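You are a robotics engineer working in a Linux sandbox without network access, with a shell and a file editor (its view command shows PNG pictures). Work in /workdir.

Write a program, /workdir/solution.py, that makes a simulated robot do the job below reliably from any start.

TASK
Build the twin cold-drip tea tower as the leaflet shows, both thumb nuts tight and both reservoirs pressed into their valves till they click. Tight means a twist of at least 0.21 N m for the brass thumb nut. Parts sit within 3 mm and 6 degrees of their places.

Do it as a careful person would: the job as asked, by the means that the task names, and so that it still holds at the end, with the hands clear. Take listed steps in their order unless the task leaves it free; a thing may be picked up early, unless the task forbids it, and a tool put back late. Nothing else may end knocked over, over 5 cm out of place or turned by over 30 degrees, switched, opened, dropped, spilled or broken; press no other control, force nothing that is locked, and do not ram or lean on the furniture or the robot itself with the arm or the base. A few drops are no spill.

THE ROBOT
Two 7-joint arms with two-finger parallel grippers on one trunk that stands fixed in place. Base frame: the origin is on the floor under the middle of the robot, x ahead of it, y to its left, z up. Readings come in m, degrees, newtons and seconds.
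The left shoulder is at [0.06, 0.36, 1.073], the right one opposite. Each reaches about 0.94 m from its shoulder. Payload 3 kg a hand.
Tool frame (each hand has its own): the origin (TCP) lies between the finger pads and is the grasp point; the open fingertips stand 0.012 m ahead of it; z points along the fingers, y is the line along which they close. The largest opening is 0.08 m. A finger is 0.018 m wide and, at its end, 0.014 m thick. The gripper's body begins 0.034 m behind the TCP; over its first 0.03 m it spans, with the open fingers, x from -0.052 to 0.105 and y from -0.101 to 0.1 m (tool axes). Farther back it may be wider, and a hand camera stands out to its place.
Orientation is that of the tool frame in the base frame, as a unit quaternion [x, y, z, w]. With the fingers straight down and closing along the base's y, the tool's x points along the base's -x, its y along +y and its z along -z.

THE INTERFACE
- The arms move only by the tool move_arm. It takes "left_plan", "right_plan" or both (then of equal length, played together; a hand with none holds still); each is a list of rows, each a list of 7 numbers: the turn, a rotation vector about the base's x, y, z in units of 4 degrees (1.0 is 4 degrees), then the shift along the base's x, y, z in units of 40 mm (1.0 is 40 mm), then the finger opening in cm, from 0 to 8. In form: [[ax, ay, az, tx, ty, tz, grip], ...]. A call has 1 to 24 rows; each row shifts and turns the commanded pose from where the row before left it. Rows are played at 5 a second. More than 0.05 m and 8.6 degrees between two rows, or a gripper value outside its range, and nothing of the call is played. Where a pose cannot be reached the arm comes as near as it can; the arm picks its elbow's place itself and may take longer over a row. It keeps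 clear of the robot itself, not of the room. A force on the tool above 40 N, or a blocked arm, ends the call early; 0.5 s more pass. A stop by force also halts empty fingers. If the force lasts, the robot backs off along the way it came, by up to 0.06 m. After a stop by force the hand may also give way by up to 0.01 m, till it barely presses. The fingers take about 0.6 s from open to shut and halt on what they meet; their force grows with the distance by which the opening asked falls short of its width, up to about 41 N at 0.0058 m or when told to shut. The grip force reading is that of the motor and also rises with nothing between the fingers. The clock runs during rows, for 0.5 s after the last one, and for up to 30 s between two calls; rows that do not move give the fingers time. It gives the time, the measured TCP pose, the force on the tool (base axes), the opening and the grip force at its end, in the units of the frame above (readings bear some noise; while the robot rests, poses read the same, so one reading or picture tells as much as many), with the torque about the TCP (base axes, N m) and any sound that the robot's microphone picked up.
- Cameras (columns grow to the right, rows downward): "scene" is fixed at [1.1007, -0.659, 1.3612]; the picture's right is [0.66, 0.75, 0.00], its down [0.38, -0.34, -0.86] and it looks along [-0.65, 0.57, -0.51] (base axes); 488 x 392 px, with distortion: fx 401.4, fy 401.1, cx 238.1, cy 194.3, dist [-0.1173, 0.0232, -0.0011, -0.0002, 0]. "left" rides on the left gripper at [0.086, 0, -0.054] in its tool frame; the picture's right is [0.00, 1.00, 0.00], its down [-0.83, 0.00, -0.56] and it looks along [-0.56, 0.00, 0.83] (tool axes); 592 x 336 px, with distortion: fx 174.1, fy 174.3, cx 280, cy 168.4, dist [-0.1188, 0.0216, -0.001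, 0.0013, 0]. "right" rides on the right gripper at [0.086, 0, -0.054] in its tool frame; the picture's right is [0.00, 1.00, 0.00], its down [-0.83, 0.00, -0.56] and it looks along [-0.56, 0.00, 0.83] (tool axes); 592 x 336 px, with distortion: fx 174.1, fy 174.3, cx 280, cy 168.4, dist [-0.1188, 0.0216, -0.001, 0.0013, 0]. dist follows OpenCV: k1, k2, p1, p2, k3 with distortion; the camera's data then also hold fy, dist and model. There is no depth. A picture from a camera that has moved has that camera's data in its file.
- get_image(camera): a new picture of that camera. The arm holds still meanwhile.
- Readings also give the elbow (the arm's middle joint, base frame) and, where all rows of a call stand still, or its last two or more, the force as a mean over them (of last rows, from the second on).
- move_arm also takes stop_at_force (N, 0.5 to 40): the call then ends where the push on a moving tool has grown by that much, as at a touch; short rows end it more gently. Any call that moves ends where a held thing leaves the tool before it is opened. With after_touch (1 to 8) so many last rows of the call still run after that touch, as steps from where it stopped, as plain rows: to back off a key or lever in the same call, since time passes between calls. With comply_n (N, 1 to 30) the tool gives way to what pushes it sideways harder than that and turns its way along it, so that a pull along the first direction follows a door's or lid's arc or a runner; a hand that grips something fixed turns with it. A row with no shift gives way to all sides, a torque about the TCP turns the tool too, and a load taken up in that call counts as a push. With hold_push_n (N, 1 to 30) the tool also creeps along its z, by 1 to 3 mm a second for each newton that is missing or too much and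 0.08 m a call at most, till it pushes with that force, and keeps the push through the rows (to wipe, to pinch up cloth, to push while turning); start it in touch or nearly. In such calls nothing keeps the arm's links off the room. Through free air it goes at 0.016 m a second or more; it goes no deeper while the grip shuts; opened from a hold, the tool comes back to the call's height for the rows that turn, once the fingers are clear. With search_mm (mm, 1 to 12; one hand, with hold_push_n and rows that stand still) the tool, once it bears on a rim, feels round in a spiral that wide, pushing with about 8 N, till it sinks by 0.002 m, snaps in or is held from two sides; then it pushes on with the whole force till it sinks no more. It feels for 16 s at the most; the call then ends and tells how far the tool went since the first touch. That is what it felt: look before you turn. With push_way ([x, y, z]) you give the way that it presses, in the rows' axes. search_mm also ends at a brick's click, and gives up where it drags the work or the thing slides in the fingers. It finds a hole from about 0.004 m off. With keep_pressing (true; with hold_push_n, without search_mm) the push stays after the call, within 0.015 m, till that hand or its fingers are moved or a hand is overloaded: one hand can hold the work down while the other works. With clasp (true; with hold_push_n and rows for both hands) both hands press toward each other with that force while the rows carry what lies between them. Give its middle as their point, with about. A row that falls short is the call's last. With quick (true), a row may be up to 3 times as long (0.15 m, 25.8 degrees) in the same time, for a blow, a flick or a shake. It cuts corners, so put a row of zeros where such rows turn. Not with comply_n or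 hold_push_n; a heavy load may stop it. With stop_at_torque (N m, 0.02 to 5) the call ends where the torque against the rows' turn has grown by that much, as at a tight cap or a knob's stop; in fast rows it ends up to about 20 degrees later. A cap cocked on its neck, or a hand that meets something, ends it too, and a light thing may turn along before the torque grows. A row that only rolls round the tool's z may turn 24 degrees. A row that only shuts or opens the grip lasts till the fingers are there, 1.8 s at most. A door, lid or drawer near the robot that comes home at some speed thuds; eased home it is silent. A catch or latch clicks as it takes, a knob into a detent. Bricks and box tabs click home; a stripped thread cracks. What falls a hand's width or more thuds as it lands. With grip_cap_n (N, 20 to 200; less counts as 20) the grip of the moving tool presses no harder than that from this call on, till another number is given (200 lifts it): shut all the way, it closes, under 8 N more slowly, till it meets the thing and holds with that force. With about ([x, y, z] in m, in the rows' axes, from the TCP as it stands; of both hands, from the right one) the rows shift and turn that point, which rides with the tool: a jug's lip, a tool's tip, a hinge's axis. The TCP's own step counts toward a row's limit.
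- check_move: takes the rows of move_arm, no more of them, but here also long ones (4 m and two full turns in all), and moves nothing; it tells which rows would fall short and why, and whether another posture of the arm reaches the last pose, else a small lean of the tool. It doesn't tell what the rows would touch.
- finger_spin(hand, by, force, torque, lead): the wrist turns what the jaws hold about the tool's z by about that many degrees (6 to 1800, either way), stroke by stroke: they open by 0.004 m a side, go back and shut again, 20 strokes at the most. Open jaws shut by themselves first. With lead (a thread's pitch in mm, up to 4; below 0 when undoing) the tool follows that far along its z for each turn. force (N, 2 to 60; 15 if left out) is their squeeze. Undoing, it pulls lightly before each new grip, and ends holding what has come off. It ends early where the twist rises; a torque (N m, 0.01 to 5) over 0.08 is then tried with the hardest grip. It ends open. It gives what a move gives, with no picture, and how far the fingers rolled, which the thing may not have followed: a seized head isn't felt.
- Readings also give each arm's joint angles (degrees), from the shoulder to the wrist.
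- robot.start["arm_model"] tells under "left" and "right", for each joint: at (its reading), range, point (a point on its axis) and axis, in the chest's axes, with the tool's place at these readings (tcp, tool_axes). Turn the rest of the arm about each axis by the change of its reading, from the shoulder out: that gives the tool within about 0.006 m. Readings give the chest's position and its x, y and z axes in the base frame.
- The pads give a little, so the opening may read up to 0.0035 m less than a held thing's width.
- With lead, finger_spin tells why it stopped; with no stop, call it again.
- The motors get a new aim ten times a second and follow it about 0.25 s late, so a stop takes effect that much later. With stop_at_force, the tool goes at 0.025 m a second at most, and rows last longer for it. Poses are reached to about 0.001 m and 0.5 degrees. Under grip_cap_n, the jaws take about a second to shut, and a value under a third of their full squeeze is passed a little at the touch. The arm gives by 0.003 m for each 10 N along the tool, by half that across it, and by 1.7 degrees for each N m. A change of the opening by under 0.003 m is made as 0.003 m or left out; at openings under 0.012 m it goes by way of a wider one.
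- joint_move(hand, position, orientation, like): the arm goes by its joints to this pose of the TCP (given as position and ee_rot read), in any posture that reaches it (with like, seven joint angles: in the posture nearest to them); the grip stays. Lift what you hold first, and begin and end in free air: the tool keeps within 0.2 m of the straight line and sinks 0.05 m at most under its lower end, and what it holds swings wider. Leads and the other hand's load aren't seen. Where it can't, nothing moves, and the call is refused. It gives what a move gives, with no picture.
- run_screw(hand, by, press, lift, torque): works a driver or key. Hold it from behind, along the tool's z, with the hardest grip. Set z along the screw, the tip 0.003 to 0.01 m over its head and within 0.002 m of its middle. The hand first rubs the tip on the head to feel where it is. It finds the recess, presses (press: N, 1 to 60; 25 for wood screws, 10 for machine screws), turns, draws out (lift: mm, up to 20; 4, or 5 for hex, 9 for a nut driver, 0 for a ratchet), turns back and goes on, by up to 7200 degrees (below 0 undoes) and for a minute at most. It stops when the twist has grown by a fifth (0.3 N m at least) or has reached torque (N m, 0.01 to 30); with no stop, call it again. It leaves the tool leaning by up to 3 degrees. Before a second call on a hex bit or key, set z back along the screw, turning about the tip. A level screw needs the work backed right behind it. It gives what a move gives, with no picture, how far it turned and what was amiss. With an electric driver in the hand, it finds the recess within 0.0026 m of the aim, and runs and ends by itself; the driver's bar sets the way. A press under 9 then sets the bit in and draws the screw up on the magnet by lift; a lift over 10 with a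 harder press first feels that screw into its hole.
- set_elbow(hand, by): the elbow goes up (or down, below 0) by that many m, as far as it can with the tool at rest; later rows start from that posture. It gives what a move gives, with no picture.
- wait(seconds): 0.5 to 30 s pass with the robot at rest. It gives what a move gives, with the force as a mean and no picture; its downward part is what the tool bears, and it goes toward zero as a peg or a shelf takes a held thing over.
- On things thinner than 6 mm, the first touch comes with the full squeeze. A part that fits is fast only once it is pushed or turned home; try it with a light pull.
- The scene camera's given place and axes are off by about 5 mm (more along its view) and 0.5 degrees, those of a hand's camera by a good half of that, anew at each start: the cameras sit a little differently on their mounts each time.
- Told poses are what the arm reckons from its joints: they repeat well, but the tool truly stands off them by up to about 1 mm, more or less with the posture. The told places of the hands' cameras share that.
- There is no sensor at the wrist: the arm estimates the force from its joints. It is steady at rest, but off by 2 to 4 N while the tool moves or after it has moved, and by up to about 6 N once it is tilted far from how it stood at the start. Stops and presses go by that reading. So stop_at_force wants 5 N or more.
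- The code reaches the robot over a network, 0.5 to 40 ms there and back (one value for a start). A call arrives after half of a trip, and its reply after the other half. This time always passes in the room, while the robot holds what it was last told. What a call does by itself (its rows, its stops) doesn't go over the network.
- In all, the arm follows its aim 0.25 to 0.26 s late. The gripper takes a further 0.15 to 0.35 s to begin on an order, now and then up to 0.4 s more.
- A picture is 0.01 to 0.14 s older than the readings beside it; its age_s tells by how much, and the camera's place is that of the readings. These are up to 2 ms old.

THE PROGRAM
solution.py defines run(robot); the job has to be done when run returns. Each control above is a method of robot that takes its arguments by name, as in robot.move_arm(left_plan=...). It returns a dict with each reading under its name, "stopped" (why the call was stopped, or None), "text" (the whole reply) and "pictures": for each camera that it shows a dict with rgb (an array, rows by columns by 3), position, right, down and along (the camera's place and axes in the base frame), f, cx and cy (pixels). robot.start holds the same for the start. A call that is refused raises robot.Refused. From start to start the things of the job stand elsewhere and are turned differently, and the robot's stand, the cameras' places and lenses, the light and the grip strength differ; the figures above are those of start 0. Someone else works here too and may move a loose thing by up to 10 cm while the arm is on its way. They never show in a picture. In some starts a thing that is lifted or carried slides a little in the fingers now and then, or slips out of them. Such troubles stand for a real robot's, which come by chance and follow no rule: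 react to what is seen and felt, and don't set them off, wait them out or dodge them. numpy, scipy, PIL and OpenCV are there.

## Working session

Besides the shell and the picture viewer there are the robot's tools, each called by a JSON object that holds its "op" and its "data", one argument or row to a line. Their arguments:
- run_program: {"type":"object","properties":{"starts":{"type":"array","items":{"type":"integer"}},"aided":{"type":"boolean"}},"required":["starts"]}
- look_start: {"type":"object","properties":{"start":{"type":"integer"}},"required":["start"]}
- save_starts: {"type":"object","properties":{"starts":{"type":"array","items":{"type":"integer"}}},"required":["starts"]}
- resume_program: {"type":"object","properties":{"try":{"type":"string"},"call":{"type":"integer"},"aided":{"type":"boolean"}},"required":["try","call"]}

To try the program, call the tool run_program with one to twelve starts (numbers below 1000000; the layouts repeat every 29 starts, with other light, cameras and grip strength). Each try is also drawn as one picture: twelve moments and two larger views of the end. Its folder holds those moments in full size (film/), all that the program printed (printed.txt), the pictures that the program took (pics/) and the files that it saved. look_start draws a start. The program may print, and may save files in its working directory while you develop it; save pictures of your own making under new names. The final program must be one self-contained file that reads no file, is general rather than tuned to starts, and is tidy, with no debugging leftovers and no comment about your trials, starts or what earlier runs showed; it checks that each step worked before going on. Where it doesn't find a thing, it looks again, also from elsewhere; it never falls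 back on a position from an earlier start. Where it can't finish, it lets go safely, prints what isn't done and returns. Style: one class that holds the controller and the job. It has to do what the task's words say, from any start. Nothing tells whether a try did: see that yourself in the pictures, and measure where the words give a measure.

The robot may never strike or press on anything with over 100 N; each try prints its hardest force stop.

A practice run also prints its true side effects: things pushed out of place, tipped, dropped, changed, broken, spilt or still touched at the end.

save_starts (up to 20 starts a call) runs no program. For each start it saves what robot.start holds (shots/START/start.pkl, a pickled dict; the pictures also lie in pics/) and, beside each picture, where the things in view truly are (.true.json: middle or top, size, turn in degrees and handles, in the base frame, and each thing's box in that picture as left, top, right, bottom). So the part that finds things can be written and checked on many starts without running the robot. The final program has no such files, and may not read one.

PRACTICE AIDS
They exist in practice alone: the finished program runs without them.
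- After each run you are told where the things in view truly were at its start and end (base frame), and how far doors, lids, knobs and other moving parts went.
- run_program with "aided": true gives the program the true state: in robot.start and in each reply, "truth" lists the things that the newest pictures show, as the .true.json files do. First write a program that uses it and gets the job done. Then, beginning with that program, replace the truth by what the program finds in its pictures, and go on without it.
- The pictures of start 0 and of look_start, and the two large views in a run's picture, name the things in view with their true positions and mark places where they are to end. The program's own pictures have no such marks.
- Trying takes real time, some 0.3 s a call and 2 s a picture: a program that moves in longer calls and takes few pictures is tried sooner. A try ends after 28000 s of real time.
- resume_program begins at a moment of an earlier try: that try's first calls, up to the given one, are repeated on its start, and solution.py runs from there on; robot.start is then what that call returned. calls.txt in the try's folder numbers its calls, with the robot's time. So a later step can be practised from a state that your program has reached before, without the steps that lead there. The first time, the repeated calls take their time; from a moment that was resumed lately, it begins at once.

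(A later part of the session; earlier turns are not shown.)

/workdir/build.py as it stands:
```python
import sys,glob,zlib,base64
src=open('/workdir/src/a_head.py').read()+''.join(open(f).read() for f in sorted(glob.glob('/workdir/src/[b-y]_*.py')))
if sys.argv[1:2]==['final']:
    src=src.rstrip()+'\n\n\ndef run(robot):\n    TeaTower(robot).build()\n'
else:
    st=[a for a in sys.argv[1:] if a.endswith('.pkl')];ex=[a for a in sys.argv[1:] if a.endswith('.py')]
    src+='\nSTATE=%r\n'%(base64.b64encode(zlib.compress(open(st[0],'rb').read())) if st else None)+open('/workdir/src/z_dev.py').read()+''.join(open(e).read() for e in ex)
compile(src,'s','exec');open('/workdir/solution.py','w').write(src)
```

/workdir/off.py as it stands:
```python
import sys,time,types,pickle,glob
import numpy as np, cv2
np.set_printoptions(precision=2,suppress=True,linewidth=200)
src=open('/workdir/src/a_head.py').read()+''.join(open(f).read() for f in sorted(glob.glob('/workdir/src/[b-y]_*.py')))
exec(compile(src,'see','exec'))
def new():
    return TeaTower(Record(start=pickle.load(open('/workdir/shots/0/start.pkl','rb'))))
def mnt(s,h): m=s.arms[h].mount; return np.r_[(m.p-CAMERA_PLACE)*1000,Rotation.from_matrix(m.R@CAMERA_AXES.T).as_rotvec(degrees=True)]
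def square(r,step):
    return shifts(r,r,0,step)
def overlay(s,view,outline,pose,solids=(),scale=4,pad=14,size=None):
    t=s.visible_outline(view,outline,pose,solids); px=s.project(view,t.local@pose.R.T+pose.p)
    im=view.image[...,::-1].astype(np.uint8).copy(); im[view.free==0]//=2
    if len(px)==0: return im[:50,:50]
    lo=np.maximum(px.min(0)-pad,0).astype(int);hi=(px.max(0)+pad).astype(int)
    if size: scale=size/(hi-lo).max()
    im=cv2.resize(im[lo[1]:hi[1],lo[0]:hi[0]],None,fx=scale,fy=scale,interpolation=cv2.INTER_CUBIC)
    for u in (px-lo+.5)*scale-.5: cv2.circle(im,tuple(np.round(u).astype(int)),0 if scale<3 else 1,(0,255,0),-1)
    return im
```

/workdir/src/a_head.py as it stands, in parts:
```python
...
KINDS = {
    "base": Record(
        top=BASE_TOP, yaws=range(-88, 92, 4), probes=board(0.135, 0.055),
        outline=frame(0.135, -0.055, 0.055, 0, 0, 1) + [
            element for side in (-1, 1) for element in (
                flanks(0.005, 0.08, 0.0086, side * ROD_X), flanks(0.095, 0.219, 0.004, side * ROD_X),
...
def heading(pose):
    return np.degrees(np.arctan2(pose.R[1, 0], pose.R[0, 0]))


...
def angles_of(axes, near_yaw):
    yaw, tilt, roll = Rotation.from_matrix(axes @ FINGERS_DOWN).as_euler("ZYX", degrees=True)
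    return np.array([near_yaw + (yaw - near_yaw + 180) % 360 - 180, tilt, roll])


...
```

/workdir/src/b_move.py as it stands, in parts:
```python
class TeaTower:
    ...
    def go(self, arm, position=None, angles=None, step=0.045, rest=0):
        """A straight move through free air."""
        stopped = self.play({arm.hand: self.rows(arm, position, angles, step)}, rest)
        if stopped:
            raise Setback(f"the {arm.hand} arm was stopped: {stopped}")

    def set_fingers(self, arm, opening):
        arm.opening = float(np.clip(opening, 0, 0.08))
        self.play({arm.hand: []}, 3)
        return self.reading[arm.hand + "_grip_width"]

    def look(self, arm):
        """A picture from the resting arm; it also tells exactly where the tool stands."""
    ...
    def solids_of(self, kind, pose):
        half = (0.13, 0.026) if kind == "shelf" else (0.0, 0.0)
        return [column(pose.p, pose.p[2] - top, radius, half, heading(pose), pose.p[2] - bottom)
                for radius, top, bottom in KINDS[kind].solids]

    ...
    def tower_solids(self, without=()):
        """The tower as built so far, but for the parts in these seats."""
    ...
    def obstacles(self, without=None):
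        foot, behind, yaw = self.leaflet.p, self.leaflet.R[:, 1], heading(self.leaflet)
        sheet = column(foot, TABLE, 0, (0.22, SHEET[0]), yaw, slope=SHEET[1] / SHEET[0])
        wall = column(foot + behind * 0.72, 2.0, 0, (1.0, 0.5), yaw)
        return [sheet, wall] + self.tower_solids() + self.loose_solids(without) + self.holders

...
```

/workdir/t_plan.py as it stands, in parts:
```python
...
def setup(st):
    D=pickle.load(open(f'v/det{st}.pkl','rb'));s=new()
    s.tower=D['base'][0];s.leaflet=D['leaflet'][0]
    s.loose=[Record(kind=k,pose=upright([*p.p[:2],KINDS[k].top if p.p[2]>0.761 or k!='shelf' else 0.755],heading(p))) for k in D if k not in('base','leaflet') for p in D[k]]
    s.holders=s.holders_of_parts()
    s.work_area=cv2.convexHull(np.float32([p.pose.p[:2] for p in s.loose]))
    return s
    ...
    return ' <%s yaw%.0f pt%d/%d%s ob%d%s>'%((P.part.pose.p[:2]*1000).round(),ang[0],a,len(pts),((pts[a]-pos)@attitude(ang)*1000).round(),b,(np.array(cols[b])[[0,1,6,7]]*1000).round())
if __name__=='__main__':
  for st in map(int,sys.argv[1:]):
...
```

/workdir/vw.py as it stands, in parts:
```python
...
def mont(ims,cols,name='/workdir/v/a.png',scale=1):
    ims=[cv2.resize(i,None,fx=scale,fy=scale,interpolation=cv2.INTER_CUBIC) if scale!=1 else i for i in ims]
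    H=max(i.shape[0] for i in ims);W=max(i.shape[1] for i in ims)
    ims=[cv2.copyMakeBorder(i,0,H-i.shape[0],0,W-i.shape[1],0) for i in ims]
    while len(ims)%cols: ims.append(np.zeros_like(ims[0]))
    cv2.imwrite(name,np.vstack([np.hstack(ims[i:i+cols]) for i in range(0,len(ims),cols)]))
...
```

```bash
cd /workdir && grep "check_grip\|TAKE" runs/018_start0/printed.txt | cut -c1-110 | head -70
```

```text
TAKE #408 t763 real545 nut right [ 561. -183.  757.] tilt 16 along 0 aside 0 roll 0 yaws -60 0 gaps [15.86 17.
   check_grip   #418 p [-0.1  0.3  1.1] d [-0.1  0.3  0.3] [0.01 0.01 0.  ] q0.86 n83
   check_grip   #418 p [-1.6  0.2  2.1] d [-1.6  0.2  1.3] [ 0.01 -0.51  0.  ] q0.89 n87
   check_grip   #423 p [-0.3  0.2  1.1] d [-0.3  0.2  0.4] [-0.    0.01 -0.  ] q0.80 n77
   check_grip   #423 p [-2.2  0.2  2.5] d [-2.1 -0.   1.5] [ 0.01 -0.75  0.  ] q0.90 n87
TAKE #427 t792 real606 nut right [ 420. -220.  757.] tilt 0 along 0 aside 0 roll 0 yaws 20 31 gaps [25.97  6. 
   check_grip   #438 p [-0.2  0.2 -0.5] d [-0.7  0.2  0.1] [-0.02  0.01 -0.  ] q0.80 n73
   check_grip   #438 p [-2.4  0.2  1. ] d [-3.   0.2  1.6] [-0.01 -0.58  0.  ] q0.84 n78
   check_grip   #444 p [ 0.3  0.3 -0.8] d [-0.3  0.3 -0.2] [0.   0.01 0.  ] q0.68 n62
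   check_grip   #444 p [-2.9  0.2  1.3] d [-2.8 -0.   1.8] [ 0.03 -0.98  0.  ] q0.82 n76
   check_grip   #447 p [ 0.3  0.3 -0.8] d [-0.3  0.3 -0.1] [-0.    0.02  0.  ] q0.78 n71
   check_grip   #447 p [-2.6  0.2  1.1] d [-2.9 -0.   1.9] [ 0.   -0.47  0.  ] q0.88 n82
   check_grip   #449 p [ 0.3  0.4 -0.8] d [-0.3  0.4 -0.2] [-0.    0.01  0.  ] q0.76 n68
   check_grip   #449 p [-2.7  0.3  1.2] d [-3.  -0.   1.9] [ 0.   -0.51  0.  ] q0.91 n84
TAKE #476 t1039 real1406 valve left [714.  48. 791.] tilt 0 along 0 aside 0 roll 0 yaws 0 -39 gaps [5.6 4. ]
   check_grip   #486 p [-0.   0.9 -1.5] d [ 0.1  0.9 -0.7] [-0.02 -0.11 -0.  ] q0.65 n70
   check_grip   #486 p [ 0.6  0.8 -1.7] d [ 0.8  0.8 -0.9] [-0.01 -2.51 -0.  ] q0.77 n83
   check_grip   #490 p [-0.3  0.9 -0.7] d [-0.2  0.9  0.1] [ 0. -0. -0.] q0.59 n65
   check_grip   #490 p [ 0.4  0.8 -1.4] d [ 0.5 -0.1  0.1] [ 0.02 -3.18  0.  ] q0.65 n72
   check_grip   #493 p [-0.3  0.9 -0.7] d [-0.2  0.9  0.1] [ 0.  0. -0.] q0.59 n65
   check_grip   #493 p [ 0.5  0.8 -1.5] d [ 0.8 -0.1 -0.8] [ 0.01 -3.17  0.  ] q0.65 n71
   check_grip   #495 p [-0.3  0.9 -0.7] d [-0.2  0.9  0.1] [ 0.01 -0.   -0.  ] q0.57 n63
   check_grip   #495 p [ 0.4  0.8 -1.3] d [ 0.7 -0.  -0.7] [ 0.01 -3.49  0.  ] q0.62 n68
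TAKE #504 t1083 real1490 valve left [442.  49. 791.] tilt -8 along 0 aside 0 roll 0 yaws -60 -49 gaps [3.72 4.
   check_grip   #513 p [0.5 0.8 0.2] d [ 0.5  0.8 -0.2] [ 0.03 -0.11 -0.  ] q0.72 n78
   check_grip   #513 p [0.8 0.8 0. ] d [ 0.8  0.8 -0.3] [ 0.04 -1.73 -0.  ] q0.73 n79
   check_grip   #517 p [ 0.  -0.2  0.1] d [ 0.  -0.2 -0.2] [-0.05 -0.05  0.01] q0.42 n46
   check_grip   #517 p [ 1.2  0.6 -0.2] d [ 0.7 -0.2 -0.4] [ 0.02 -1.62 -0.  ] q0.54 n58
   check_grip   #520 p [ 1.1  0.5 -0.2] d [-0.1 -0.1 -0. ] [ 0.   -0.01 -0.  ] q0.54 n59
   check_grip   #520 p [ 5.4  0.5 -2.7] d [ 4.2 -0.1 -2.5] [ 0.03  1.15 -0.  ] q0.50 n56
   check_grip   #522 p [ 1.1  0.7 -0.2] d [-0.1  0.1  0. ] [ 0.01 -0.01 -0.  ] q0.64 n70
   check_grip   #522 p [ 0.9  0.8 -0. ] d [-0.2  0.2  0.2] [ 0.01 -0.29 -0.  ] q0.61 n66
TAKE #531 t1118 real1581 reservoir left [310. -55. 821.] tilt 0 along 0 aside 0 roll 0 yaws 20 -39 gaps [19.93
   check_grip   #540 p [-0.2  0.5 -8.5] d [-0.2  0.5  0.2] [ 0.12 -0.25  0.  ] q0.68 n174
   check_grip   #540 p [-0.1  0.4 -8.6] d [-0.1  0.4  0.1] [ 0.14 -0.66  0.  ] q0.71 n181
   check_grip   #544 p [ 0.1  0.9 -8.7] d [ 0.2  0.9 -0. ] [ 0.17 -0.17  0.  ] q0.78 n197
   check_grip   #544 p [ 0.1  0.9 -8.7] d [ 0.4  0.4 -0.2] [ 0.11 -0.36  0.  ] q0.83 n211
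   check_grip   #547 p [ 0.1  0.8 -8.7] d [0.1 0.8 0. ] [ 0.01 -0.18  0.  ] q0.89 n225
   check_grip   #547 p [ 0.2  0.9 -8.8] d [ 0.1  0.  -0.1] [-0.03 -0.34 -0.  ] q0.90 n227
   check_grip   #549 p [ 0.2  0.9 -8.7] d [ 0.2  0.9 -0. ] [ 0.08 -0.16  0.  ] q0.86 n216
   check_grip   #549 p [ 0.4  0.9 -8.9] d [ 0.3  0.1 -0.2] [ 0.07 -0.3   0.  ] q0.87 n219
TAKE #575 t1170 real1772 reservoir right [ 728. -103.  823.] tilt -24 along 0 aside 0 roll 0 yaws 140 31 gaps 
   check_grip   #585 p [-3.4  0.4 -5.4] d [0.4 0.4 0.2] [ 0.02  0.06 -0.01] q0.77 n213
   check_grip   #585 p [-3.4  0.1 -5.7] d [ 0.4  0.1 -0.1] [ 0.02  0.8  -0.01] q0.74 n206
   check_grip   #589 p [-3.5  0.3 -5.5] d [ 0.3  0.3 -0. ] [ 0.02  0.11 -0.01] q0.68 n190
   check_grip   #589 p [-6.3  0.5 -3.9] d [-2.8  0.2  1.5] [-0.01  0.02  0.  ] q0.76 n218
   check_grip   #592 p [-3.1 -0.  -5.5] d [ 0.7 -0.  -0. ] [-0.03  0.06  0.01] q0.75 n208
   check_grip   #592 p [-6.4  0.2 -3.7] d [-2.8 -0.1  1.9] [-0.01 -0.14  0.  ] q0.73 n210
   check_grip   #594 p [-3.8 -0.5 -5.2] d [ 0.  -0.5  0.3] [-0.13 -0.03  0.06] q0.76 n216
   check_grip   #594 p [-5.7  0.2 -4.1] d [-2.6  0.2  1.5] [-0.05 -0.2   0.02] q0.78 n224
TAKE #605 t1215 real1893 lid right [335.  66. 766.] tilt 0 along 0 aside 0 roll 0 yaws 60 31 gaps [23.1 10. ]
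   check_grip   #614 p [-0.1  0.4 -0.2] d [-0.2  0.4  0. ] [ 0.   -0.01  0.  ] q0.65 n93
   check_grip   #614 p [ 0.6  0.4 -1.2] d [ 0.5  0.4 -1. ] [-0.02 -2.14 -0.  ] q0.70 n100
   check_grip   #618 p [-0.3  0.3 -0.5] d [-0.4  0.3 -0.3] [-0.    0.01  0.  ] q0.56 n81
   check_grip   #618 p [ 0.1  0.3 -1.3] d [ 0.2 -0.1 -1.1] [ 0.   -0.97 -0.  ] q0.61 n88
   check_grip   #620 p [-0.2  0.3  0.1] d [-0.3  0.3  0.3] [-0.03 -0.03  0.  ] q0.67 n96
   check_grip   #620 p [ 0.7  0.3 -1.3] d [ 1.1 -0.  -0.9] [-0.01 -3.02 -0.  ] q0.60 n87
   check_grip   #622 p [-0.1  0.3  0. ] d [-0.2  0.3  0.3] [-0.02 -0.02  0.  ] q0.55 n79
   check_grip   #622 p [2.4 0.3 1.1] d [2.6 0.1 1. ] [ 0.   -7.75  0.  ] q0.58 n84
TAKE #629 t1246 real1955 lid left [372. 206. 767.] tilt 0 along 0 aside 0 roll 0 yaws -30 -49 gaps [23.3 10. ]
   check_grip   #639 p [-0.8  0.8 -0.2] d [-0.2  0.8  0.2] [ 0.03 -0.02 -0.  ] q0.65 n94
   check_grip   #639 p [-0.1  0.7 -1.4] d [ 0.4  0.7 -1. ] [ 0.03 -4.24  0.  ] q0.67 n96
   check_grip   #643 p [-0.6  0.8 -0.4] d [-0.   0.8 -0.1] [ 0.04 -0.03  0.  ] q0.57 n83
   check_grip   #643 p [ 0.3  0.9 -1.6] d [ 1.   0.1 -1.5] [ 0.02 -3.96  0.  ] q0.66 n95
   check_grip   #646 p [-0.6  0.6  0. ] d [-0.1  0.6  0.3] [ 0.04 -0.01 -0.  ] q0.47 n69
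   check_grip   #646 p [ 0.5  0.7 -1.7] d [ 1.1 -0.1 -1.3] [ 0.04 -4.1   0.  ] q0.57 n83
   check_grip   #648 p [-0.7  0.6 -0.3] d [-0.2  0.6 -0. ] [ 0.02 -0.    0.  ] q0.51 n75
   check_grip   #648 p [ 0.2  0.7 -1.5] d [ 0.8  0.1 -1.5] [ 0.04 -4.39  0.  ] q0.61 n88
```

```bash
cd /workdir && pgrep -fa t_plan; cat > /tmp/ex1.py <<'E'
def tr(d,name):
    return [(t['centre'],t['yaw'],t['tilt']) for t in (d.robot.truth or []) if name in t['name'] and t['centre'][2]>0.85]
def st(d,arm,tag,names=('nut','base')):
    r=d.reading;h=arm.hand
    d.robot.get_image(camera=h)
    print(tag,'#',d.robot.n,'t',r['t'],r[h+'_position'],angles_of(Rotation.from_quat(r[h+'_ee_rot']).as_matrix(),0),'F',r[h+'_wrist_force'],'M',r[h+'_moment'],'w',r[h+'_grip_width'],[tr(d,n) for n in names])
def steps(d,arm,by,n,tag,every=4):
    M=[]
    for k in range(n):
        d.go(arm,None,arm.angles+(by,0,0),rest=1);M.append(d.reading[arm.hand+'_moment'][2])
        if k%every==every-1: st(d,arm,tag+' sent %.1f'%arm.angles[0])
    print(tag,M,'mean %.3f sd %.3f'%(np.mean(M),np.std(M)))
def experiment(d,tag):
    arm=d.arms['right']
    for k in range(4):
        d.reading=d.robot.finger_spin(hand=arm.hand,by=1800,force=25,torque=0.3,lead=1.25);st(d,arm,'spin')
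        if d.reading['stopped']: break
    d.look(arm);arm.opening=0.044
    steps(d,arm,-1.5,16,'free',16)
    d.go(arm,None,arm.angles+(24,0,0),rest=2)
    d.set_fingers(arm,0)
    steps(d,arm,-1.5,24,'tight')
    d.set_fingers(arm,0.044);d.look(arm);d.go(arm,None,arm.angles+(10,0,0),rest=2);d.set_fingers(arm,0)
    steps(d,arm,1.5,24,'loose')
    for tq in (0.3,0.45,0.7):
        d.reading=d.robot.finger_spin(hand=arm.hand,by=300,force=25,torque=tq,lead=1.25);st(d,arm,'spin%.2f'%tq)
E
python build.py runs/016_start0/state_381.pkl /tmp/ex1.py
```

```text
(no output)
```

{"op": "resume_program", "data": {
  "try": "016_start0",
  "call": 381,
  "aided": true
}}

```text
start 0: the program ran to its end; ended at 894 s after 96 calls; force stops 0; side effects: none; picture: runs/019_start0/film.png
truly, at the start (base frame, m): tower base middle [0.512, -0.06, 0.865], turned 2.0 degrees; tower shelf middle [0.553, 0.146, 0.759], turned -1.0 degrees; glass beaker middle [0.308, -0.19, 0.773], turned 11.0 degrees; amber brew glass middle [0.53, 0.05, 0.791], turned 2.0 degrees; white filter middle [0.386, -0.223, 0.772], turned -7.0 degrees; brass spacer middle [0.689, -0.034, 0.786], turned 0.0 degrees; black drip valve middle [0.44, 0.048, 0.77], turned 2.0 degrees; wooden lid middle [0.333, 0.064, 0.754], turned -79.0 degrees; tower shelf middle [0.555, 0.232, 0.759], turned -1.0 degrees; glass beaker middle [0.673, -0.205, 0.773], turned -126.0 degrees; amber brew glass middle [0.623, 0.05, 0.791], turned -3.0 degrees; white filter middle [0.836, -0.026, 0.772], turned 119.0 degrees; brass spacer middle [0.783, -0.106, 0.786], turned -17.0 degrees; black drip valve middle [0.713, 0.046, 0.77], turned -3.0 degrees; wooden lid middle [0.371, 0.205, 0.754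], turned -9.0 degrees; brass thumb nut middle [0.475, -0.206, 0.748], turned 32.0 degrees
truly, at the end (base frame, m): tower base middle [0.512, -0.061, 0.865], turned 1.0 degrees; tower shelf middle [0.512, -0.061, 0.966], turned 1.0 degrees; glass beaker middle [0.47, -0.063, 0.794], turned 2.0 degrees; amber brew glass middle [0.469, -0.062, 0.882], turned 44.0 degrees; white filter middle [0.469, -0.062, 0.904], turned 3.0 degrees; brass spacer middle [0.623, -0.059, 0.913], turned 105.0 degrees; black drip valve middle [0.441, 0.048, 0.77], turned 2.0 degrees; wooden lid middle [0.333, 0.064, 0.754], turned -79.0 degrees; tower shelf middle [0.511, -0.06, 0.859], turned -179.0 degrees; glass beaker middle [0.553, -0.06, 0.794], turned 175.0 degrees; amber brew glass middle [0.552, -0.059, 0.882], turned 27.0 degrees; white filter middle [0.552, -0.058, 0.904], turned 138.0 degrees; brass spacer middle [0.4, -0.063, 0.913], turned 14.0 degrees; black drip valve middle [0.713, 0.046, 0.77], turned -3.0 degrees; wooden lid middle [0.371, 0.205, 0.754], turned -9.0 degrees; brass thumb nut middle [0.4, -0.063, 0.982], turned -133.0 degrees
0.061, 0.865], 1.0, 0)]]
tight [0.3, 0.2, 0.32, 0.36, 0.41, 0.63, 0.49, 0.5, 0.32, 0.51, 0.38, 0.31, 0.08, 0.26, 0.18, 0.21, 0.17, 0.16, 0.12, 0.16, 0.13, 0.01, 0.03, 0.06] mean 0.263 sd 0.162
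   fingers 44.0 -> 43.9 gf 0.0
   fingers 0.0 -> 29.2 gf 40.8
loose sent 31.4 # 446 t 801.4 [0.4003, -0.0636, 0.9902] [30.85 -0.94 -0.02] F [-1.7, -0.4, 1.3] M [-0.24, -0.26, -0.05] w 0.0292 [[([0.4, -0.064, 0.982], -137.0, 0)], [([0.512, -0.061, 0.865], 2.0, 0)]]
loose sent 37.4 # 451 t 805.1 [0.4003, -0.0636, 0.9901] [37.2  -0.87  0.07] F [-1.3, -0.5, 0.4] M [0.04, -0.24, 0.19] w 0.0284 [[([0.4, -0.064, 0.982], -137.0, 0)], [([0.512, -0.061, 0.865], 2.0, 0)]]
loose sent 43.4 # 456 t 808.7 [0.4003, -0.0636, 0.9901] [42.92 -0.87  0.03] F [-2.0, -1.2, 0.6] M [0.07, -0.29, -0.15] w 0.0281 [[([0.4, -0.064, 0.982], -137.0, 0)], [([0.512, -0.061, 0.865], 2.0, 0)]]
loose sent 49.4 # 461 t 812.4 [0.4002, -0.0637, 0.9901] [48.41 -0.87 -0.02] F [-1.1, -1.7, 0.5] M [0.19, 0.06, -0.45] w 0.0281 [[([0.4, -0.064, 0.982], -133.0, 0)], [([0.512, -0.061, 0.865], 2.0, 0)]]
loose sent 55.4 # 466 t 816.0 [0.4002, -0.0638, 0.9901] [54.62 -1.02 -0.01] F [-3.3, -1.3, 0.4] M [0.08, -0.36, -0.27] w 0.0281 [[([0.4, -0.064, 0.982], -127.0, 0)], [([0.512, -0.061, 0.865], 2.0, 0)]]
loose sent 61.4 # 471 t 819.6 [0.4002, -0.0638, 0.9901] [60.67 -1.02 -0.07] F [-2.3, -1.8, 0.4] M [0.06, 0.01, -0.39] w 0.0281 [[([0.4, -0.064, 0.982], -121.0, 0)], [([0.512, -0.061, 0.865], 2.0, 0)]]
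loose [-0.25, -0.13, 0.0, -0.05, -0.21, -0.04, -0.05, 0.19, 0.04, -0.06, -0.26, -0.15, -0.49, -0.56, -0.36, -0.45, -0.29, -0.38, -0.27, -0.27, -0.42, -0.29, -0.3, -0.39] mean -0.227 sd 0.182
   #472 finger_spin: fingers rolled: 2.0 | strokes: 2 | stopped: the twist at the wrist rose to the torque asked for
spin0.30 # 473 t 831.4 [0.4004, -0.0636, 0.9901] [55.95 -0.92  0.03] F [0.2, 0.1, 0.6] M [0.0, 0.02, -0.19] w 0.0443 [[([0.4, -0.064, 0.982], -125.0, 0)], [([0.512, -0.061, 0.865], 2.0, 0)]]
   #474 finger_spin: fingers rolled: 300.0 | strokes: 4
spin0.45 # 475 t 862.9 [0.4007, -0.0648, 0.989] [-68.24   0.61   0.28] F [-2.7, -2.9, 0.4] M [0.15, -0.27, -0.12] w 0.0443 [[([0.4, -0.064, 0.982], -129.0, 0)], [([0.512, -0.061, 0.865], 1.0, 0)]]
   #476 finger_spin: fingers rolled: 300.0 | strokes: 3
spin0.70 # 477 t 893.9 [0.3992, -0.0631, 0.9903] [-8.02 -0.06  0.81] F [-2.2, -0.6, 1.5] M [0.08, -0.19, 0.04] w 0.0457 [[([0.4, -0.063, 0.982], -133.0, 0)], [([0.512, -0.061, 0.865], 1.0, 0)]]
END #477 t894 real1030 filled 10
```

```bash
cd /workdir; cut -c1-250 runs/019_start0/printed.txt
```

```text
   #382 finger_spin: fingers rolled: 1040.0 | strokes: 7
spin # 383 t 641.1 [0.4003, -0.0631, 0.9951] [-99.33   0.83   0.26] F [-1.7, -1.2, -0.4] M [0.15, -0.25, 0.03] w 0.0443 [[([0.4, -0.064, 0.987], 80.0, 0)], [([0.512, -0.06, 0.865], 2.0, 0)]]
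   #384 finger_spin: fingers rolled: 900.0 | strokes: 6
spin # 385 t 706.6 [0.4003, -0.0634, 0.9921] [-100.55    0.73    0.01] F [-2.4, -0.5, 0.0] M [-0.04, -0.2, -0.07] w 0.0443 [[([0.4, -0.064, 0.984], -101.0, 0)], [([0.512, -0.061, 0.865], 2.0, 0)]]
   #386 finger_spin: fingers rolled: 365.0 | strokes: 5 | stopped: the twist at the wrist rose to the torque asked for
spin # 387 t 753.9 [0.4003, -0.0637, 0.9902] [51.29 -0.77  0.01] F [-3.1, -1.7, -0.7] M [0.15, -0.31, 0.04] w 0.0443 [[([0.4, -0.064, 0.982], -129.0, 0)], [([0.512, -0.061, 0.865], 2.0, 0)]]
free sent 27.3 # 405 t 768.4 [0.4003, -0.0638, 0.9905] [27.41 -0.94  0.01] F [-2.8, -1.4, -1.2] M [-0.11, -0.31, -0.13] w 0.0443 [[([0.4, -0.064, 0.982], -129.0, 0)], [([0.512, -0.061, 0.865], 2.0, 0)]]
free [-0.01, -0.05, -0.05, 0.03, -0.01, 0.01, 0.07, -0.04, -0.02, -0.13, -0.04, -0.02, -0.09, -0.08, -0.03, -0.13] mean -0.037 sd 0.052
   fingers 0.0 -> 28.1 gf 41.5
tight sent 45.3 # 412 t 775.1 [0.4004, -0.0636, 0.9906] [46.16 -0.77  0.05] F [-2.6, -1.5, 0.8] M [0.11, -0.17, 0.36] w 0.0281 [[([0.4, -0.064, 0.982], -132.0, 0)], [([0.512, -0.061, 0.865], 2.0, 0)]]
tight sent 39.3 # 417 t 778.7 [0.4005, -0.0635, 0.9906] [40.24 -0.87  0.05] F [-2.3, -1.3, 0.3] M [0.2, -0.16, 0.5] w 0.0284 [[([0.4, -0.064, 0.982], -136.0, 0)], [([0.512, -0.061, 0.865], 2.0, 0)]]
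tight sent 33.3 # 422 t 782.4 [0.4005, -0.0635, 0.9905] [33.97 -0.98  0.06] F [-0.9, -1.0, 0.3] M [0.3, -0.18, 0.31] w 0.0292 [[([0.4, -0.064, 0.982], -137.0, 0)], [([0.512, -0.061, 0.865], 2.0, 0)]]
tight sent 27.3 # 427 t 786.0 [0.4004, -0.0636, 0.9905] [27.91 -0.72  0.06] F [-1.4, 0.3, 0.5] M [0.06, -0.24, 0.21] w 0.0292 [[([0.4, -0.064, 0.982], -137.0, 0)], [([0.512, -0.061, 0.865], 2.0, 0)]]
tight sent 21.3 # 432 t 789.6 [0.4005, -0.0635, 0.9905] [21.43 -0.81 -0.04] F [-1.9, 0.0, -0.5] M [0.02, -0.08, 0.16] w 0.0292 [[([0.4, -0.064, 0.982], -138.0, 0)], [([0.512, -0.061, 0.865], 2.0, 0)]]
tight sent 15.3 # 437 t 793.3 [0.4005, -0.0635, 0.9906] [15.4  -0.92 -0.01] F [-1.6, -0.3, -0.5] M [-0.16, -0.32, 0.06] w 0.0292 [[([0.4, -0.064, 0.982], -138.0, 0)], [([0.512, -0.061, 0.865], 1.0, 0)]]
tight [0.3, 0.2, 0.32, 0.36, 0.41, 0.63, 0.49, 0.5, 0.32, 0.51, 0.38, 0.31, 0.08, 0.26, 0.18, 0.21, 0.17, 0.16, 0.12, 0.16, 0.13, 0.01, 0.03, 0.06] mean 0.263 sd 0.162
   fingers 44.0 -> 43.9 gf 0.0
   fingers 0.0 -> 29.2 gf 40.8
loose sent 31.4 # 446 t 801.4 [0.4003, -0.0636, 0.9902] [30.85 -0.94 -0.02] F [-1.7, -0.4, 1.3] M [-0.24, -0.26, -0.05] w 0.0292 [[([0.4, -0.064, 0.982], -137.0, 0)], [([0.512, -0.061, 0.865], 2.0, 0)]]
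loose sent 37.4 # 451 t 805.1 [0.4003, -0.0636, 0.9901] [37.2  -0.87  0.07] F [-1.3, -0.5, 0.4] M [0.04, -0.24, 0.19] w 0.0284 [[([0.4, -0.064, 0.982], -137.0, 0)], [([0.512, -0.061, 0.865], 2.0, 0)]]
loose sent 43.4 # 456 t 808.7 [0.4003, -0.0636, 0.9901] [42.92 -0.87  0.03] F [-2.0, -1.2, 0.6] M [0.07, -0.29, -0.15] w 0.0281 [[([0.4, -0.064, 0.982], -137.0, 0)], [([0.512, -0.061, 0.865], 2.0, 0)]]
loose sent 49.4 # 461 t 812.4 [0.4002, -0.0637, 0.9901] [48.41 -0.87 -0.02] F [-1.1, -1.7, 0.5] M [0.19, 0.06, -0.45] w 0.0281 [[([0.4, -0.064, 0.982], -133.0, 0)], [([0.512, -0.061, 0.865], 2.0, 0)]]
loose sent 55.4 # 466 t 816.0 [0.4002, -0.0638, 0.9901] [54.62 -1.02 -0.01] F [-3.3, -1.3, 0.4] M [0.08, -0.36, -0.27] w 0.0281 [[([0.4, -0.064, 0.982], -127.0, 0)], [([0.512, -0.061, 0.865], 2.0, 0)]]
loose sent 61.4 # 471 t 819.6 [0.4002, -0.0638, 0.9901] [60.67 -1.02 -0.07] F [-2.3, -1.8, 0.4] M [0.06, 0.01, -0.39] w 0.0281 [[([0.4, -0.064, 0.982], -121.0, 0)], [([0.512, -0.061, 0.865], 2.0, 0)]]
loose [-0.25, -0.13, 0.0, -0.05, -0.21, -0.04, -0.05, 0.19, 0.04, -0.06, -0.26, -0.15, -0.49, -0.56, -0.36, -0.45, -0.29, -0.38, -0.27, -0.27, -0.42, -0.29, -0.3, -0.39] mean -0.227 sd 0.182
   #472 finger_spin: fingers rolled: 2.0 | strokes: 2 | stopped: the twist at the wrist rose to the torque asked for
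spin0.30 # 473 t 831.4 [0.4004, -0.0636, 0.9901] [55.95 -0.92  0.03] F [0.2, 0.1, 0.6] M [0.0, 0.02, -0.19] w 0.0443 [[([0.4, -0.064, 0.982], -125.0, 0)], [([0.512, -0.061, 0.865], 2.0, 0)]]
   #474 finger_spin: fingers rolled: 300.0 | strokes: 4
spin0.45 # 475 t 862.9 [0.4007, -0.0648, 0.989] [-68.24   0.61   0.28] F [-2.7, -2.9, 0.4] M [0.15, -0.27, -0.12] w 0.0443 [[([0.4, -0.064, 0.982], -129.0, 0)], [([0.512, -0.061, 0.865], 1.0, 0)]]
   #476 finger_spin: fingers rolled: 300.0 | strokes: 3
spin0.70 # 477 t 893.9 [0.3992, -0.0631, 0.9903] [-8.02 -0.06  0.81] F [-2.2, -0.6, 1.5] M [0.08, -0.19, 0.04] w 0.0457 [[([0.4, -0.063, 0.982], -133.0, 0)], [([0.512, -0.061, 0.865], 1.0, 0)]]
END #477 t894 real1030 filled 10
```

```bash
cd /workdir && cat > t_lay.py <<'E'
from t_plan import *
def draw(s,name,sc=700):
    im=np.full((int(.8*sc),int(.8*sc),3),255,np.uint8)
    P=lambda p:(int((p[0]-.2)*sc),int((.5-p[1])*sc))
    cols={'beaker':(200,200,0),'filter':(150,150,150),'spacer':(0,100,200),'nut':(0,200,255),'lid':(0,160,0),'reservoir':(255,0,0),'valve':(0,0,0),'brew glass':(0,0,255),'shelf':(100,150,200)}
    def col(c,color,th=1):
        cx,cy,co,si,hx,hy,r=c[:7]
        if hx==0: cv2.circle(im,P((cx,cy)),int(r*sc),color,th)
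        else: cv2.polylines(im,[np.int32([P((cx+a*hx*co-b*hy*si,cy+a*hx*si+b*hy*co)) for a,b in((-1,-1),(1,-1),(1,1),(-1,1))])],True,color,1)
    for c in s.tower_solids()+s.holders+s.obstacles()[:1]: col(c,(0,0,0))
    for p in s.loose: col(max(s.solids_of(p.kind,p.pose),key=lambda c:c[6]),cols[p.kind],-1)
    cv2.putText(im,name,(5,20),0,.7,(0,0,0),2);return im
if __name__=='__main__':
    from vw import mont
    R=[];ims=[]
    for st in range(29):
        s=setup(st)
        for p in s.loose: R.append((p.kind,st,*p.pose.p[:2],min(np.hypot(p.pose.p[0]-.06,p.pose.p[1]-y) for y in(.36,-.36))))
        print(st,(s.tower.p[:2]*1000).round(),round(heading(s.tower)),end=' | ')
        if st in(3,10,12,14,16,18,25,27,28): ims.append(draw(s,str(st),560))
    print()
    for k in KINDS:
        a=np.array([r[2:] for r in R if r[0]==k])
        if len(a): print(k,a.min(0).round(3),a.max(0).round(3),np.sort(a[:,2])[-5:].round(3).tolist())
    mont(ims,3)
E
python t_lay.py
```

```text
0 [512. -63.] 2 | 1 [509. -63.] 0 | 2 [514. -60.] 1 | 3 [606. -76.] -5 | 4 [518. -57.] 2 | 5 [ 556. -100.] 11 | 6 [501. -70.] 4 | 7 [524. -53.] -3 | 8 [518. -84.] 2 | 9 [516. -61.] 2 | 10 [592.  10.] 1 | 11 [565. -55.] -4 | 12 [544. -72.] -1 | 13 [502. -77.] 2 | 14 [511. -66.] 0 | 15 [522. -69.] -5 | 16 [610. -64.] 0 | 17 [514. -70.] 1 | 18 [573. -11.] 6 | 19 [498. -64.] -1 | 20 [526. -71.] -3 | 21 [494. -55.] -1 | 22 [494. -74.] -1 | 23 [509. -55.] 3 | 24 [501. -62.] -1 | 25 [494. -34.] -1 | 26 [561.  -5.] -3 | 27 [501. -69.] 2 | 28 [525. -51.] -1 | 
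beaker [ 0.27 -0.26  0.26] [0.9  0.15 0.89] [0.834, 0.846, 0.866, 0.872, 0.886]
shelf [0.53 0.1  0.48] [0.85 0.36 0.84] [0.663, 0.69, 0.691, 0.835, 0.837]
brew glass [0.48 0.03 0.52] [0.72 0.16 0.73] [0.692, 0.705, 0.709, 0.715, 0.729]
filter [ 0.35 -0.23  0.33] [0.9  0.08 0.9 ] [0.838, 0.845, 0.855, 0.857, 0.899]
spacer [ 0.57 -0.16  0.62] [0.89 0.1  0.9 ] [0.827, 0.854, 0.867, 0.891, 0.895]
nut [ 0.39 -0.25  0.37] [0.89 0.21 0.85] [0.789, 0.811, 0.823, 0.831, 0.851]
valve [0.39 0.03 0.46] [0.81 0.14 0.81] [0.779, 0.78, 0.791, 0.791, 0.814]
reservoir [ 0.28 -0.2   0.31] [0.81 0.02 0.8 ] [0.78, 0.781, 0.784, 0.79, 0.797]
lid [ 0.27 -0.07  0.27] [0.49 0.33 0.47] [0.451, 0.453, 0.454, 0.464, 0.465]
```

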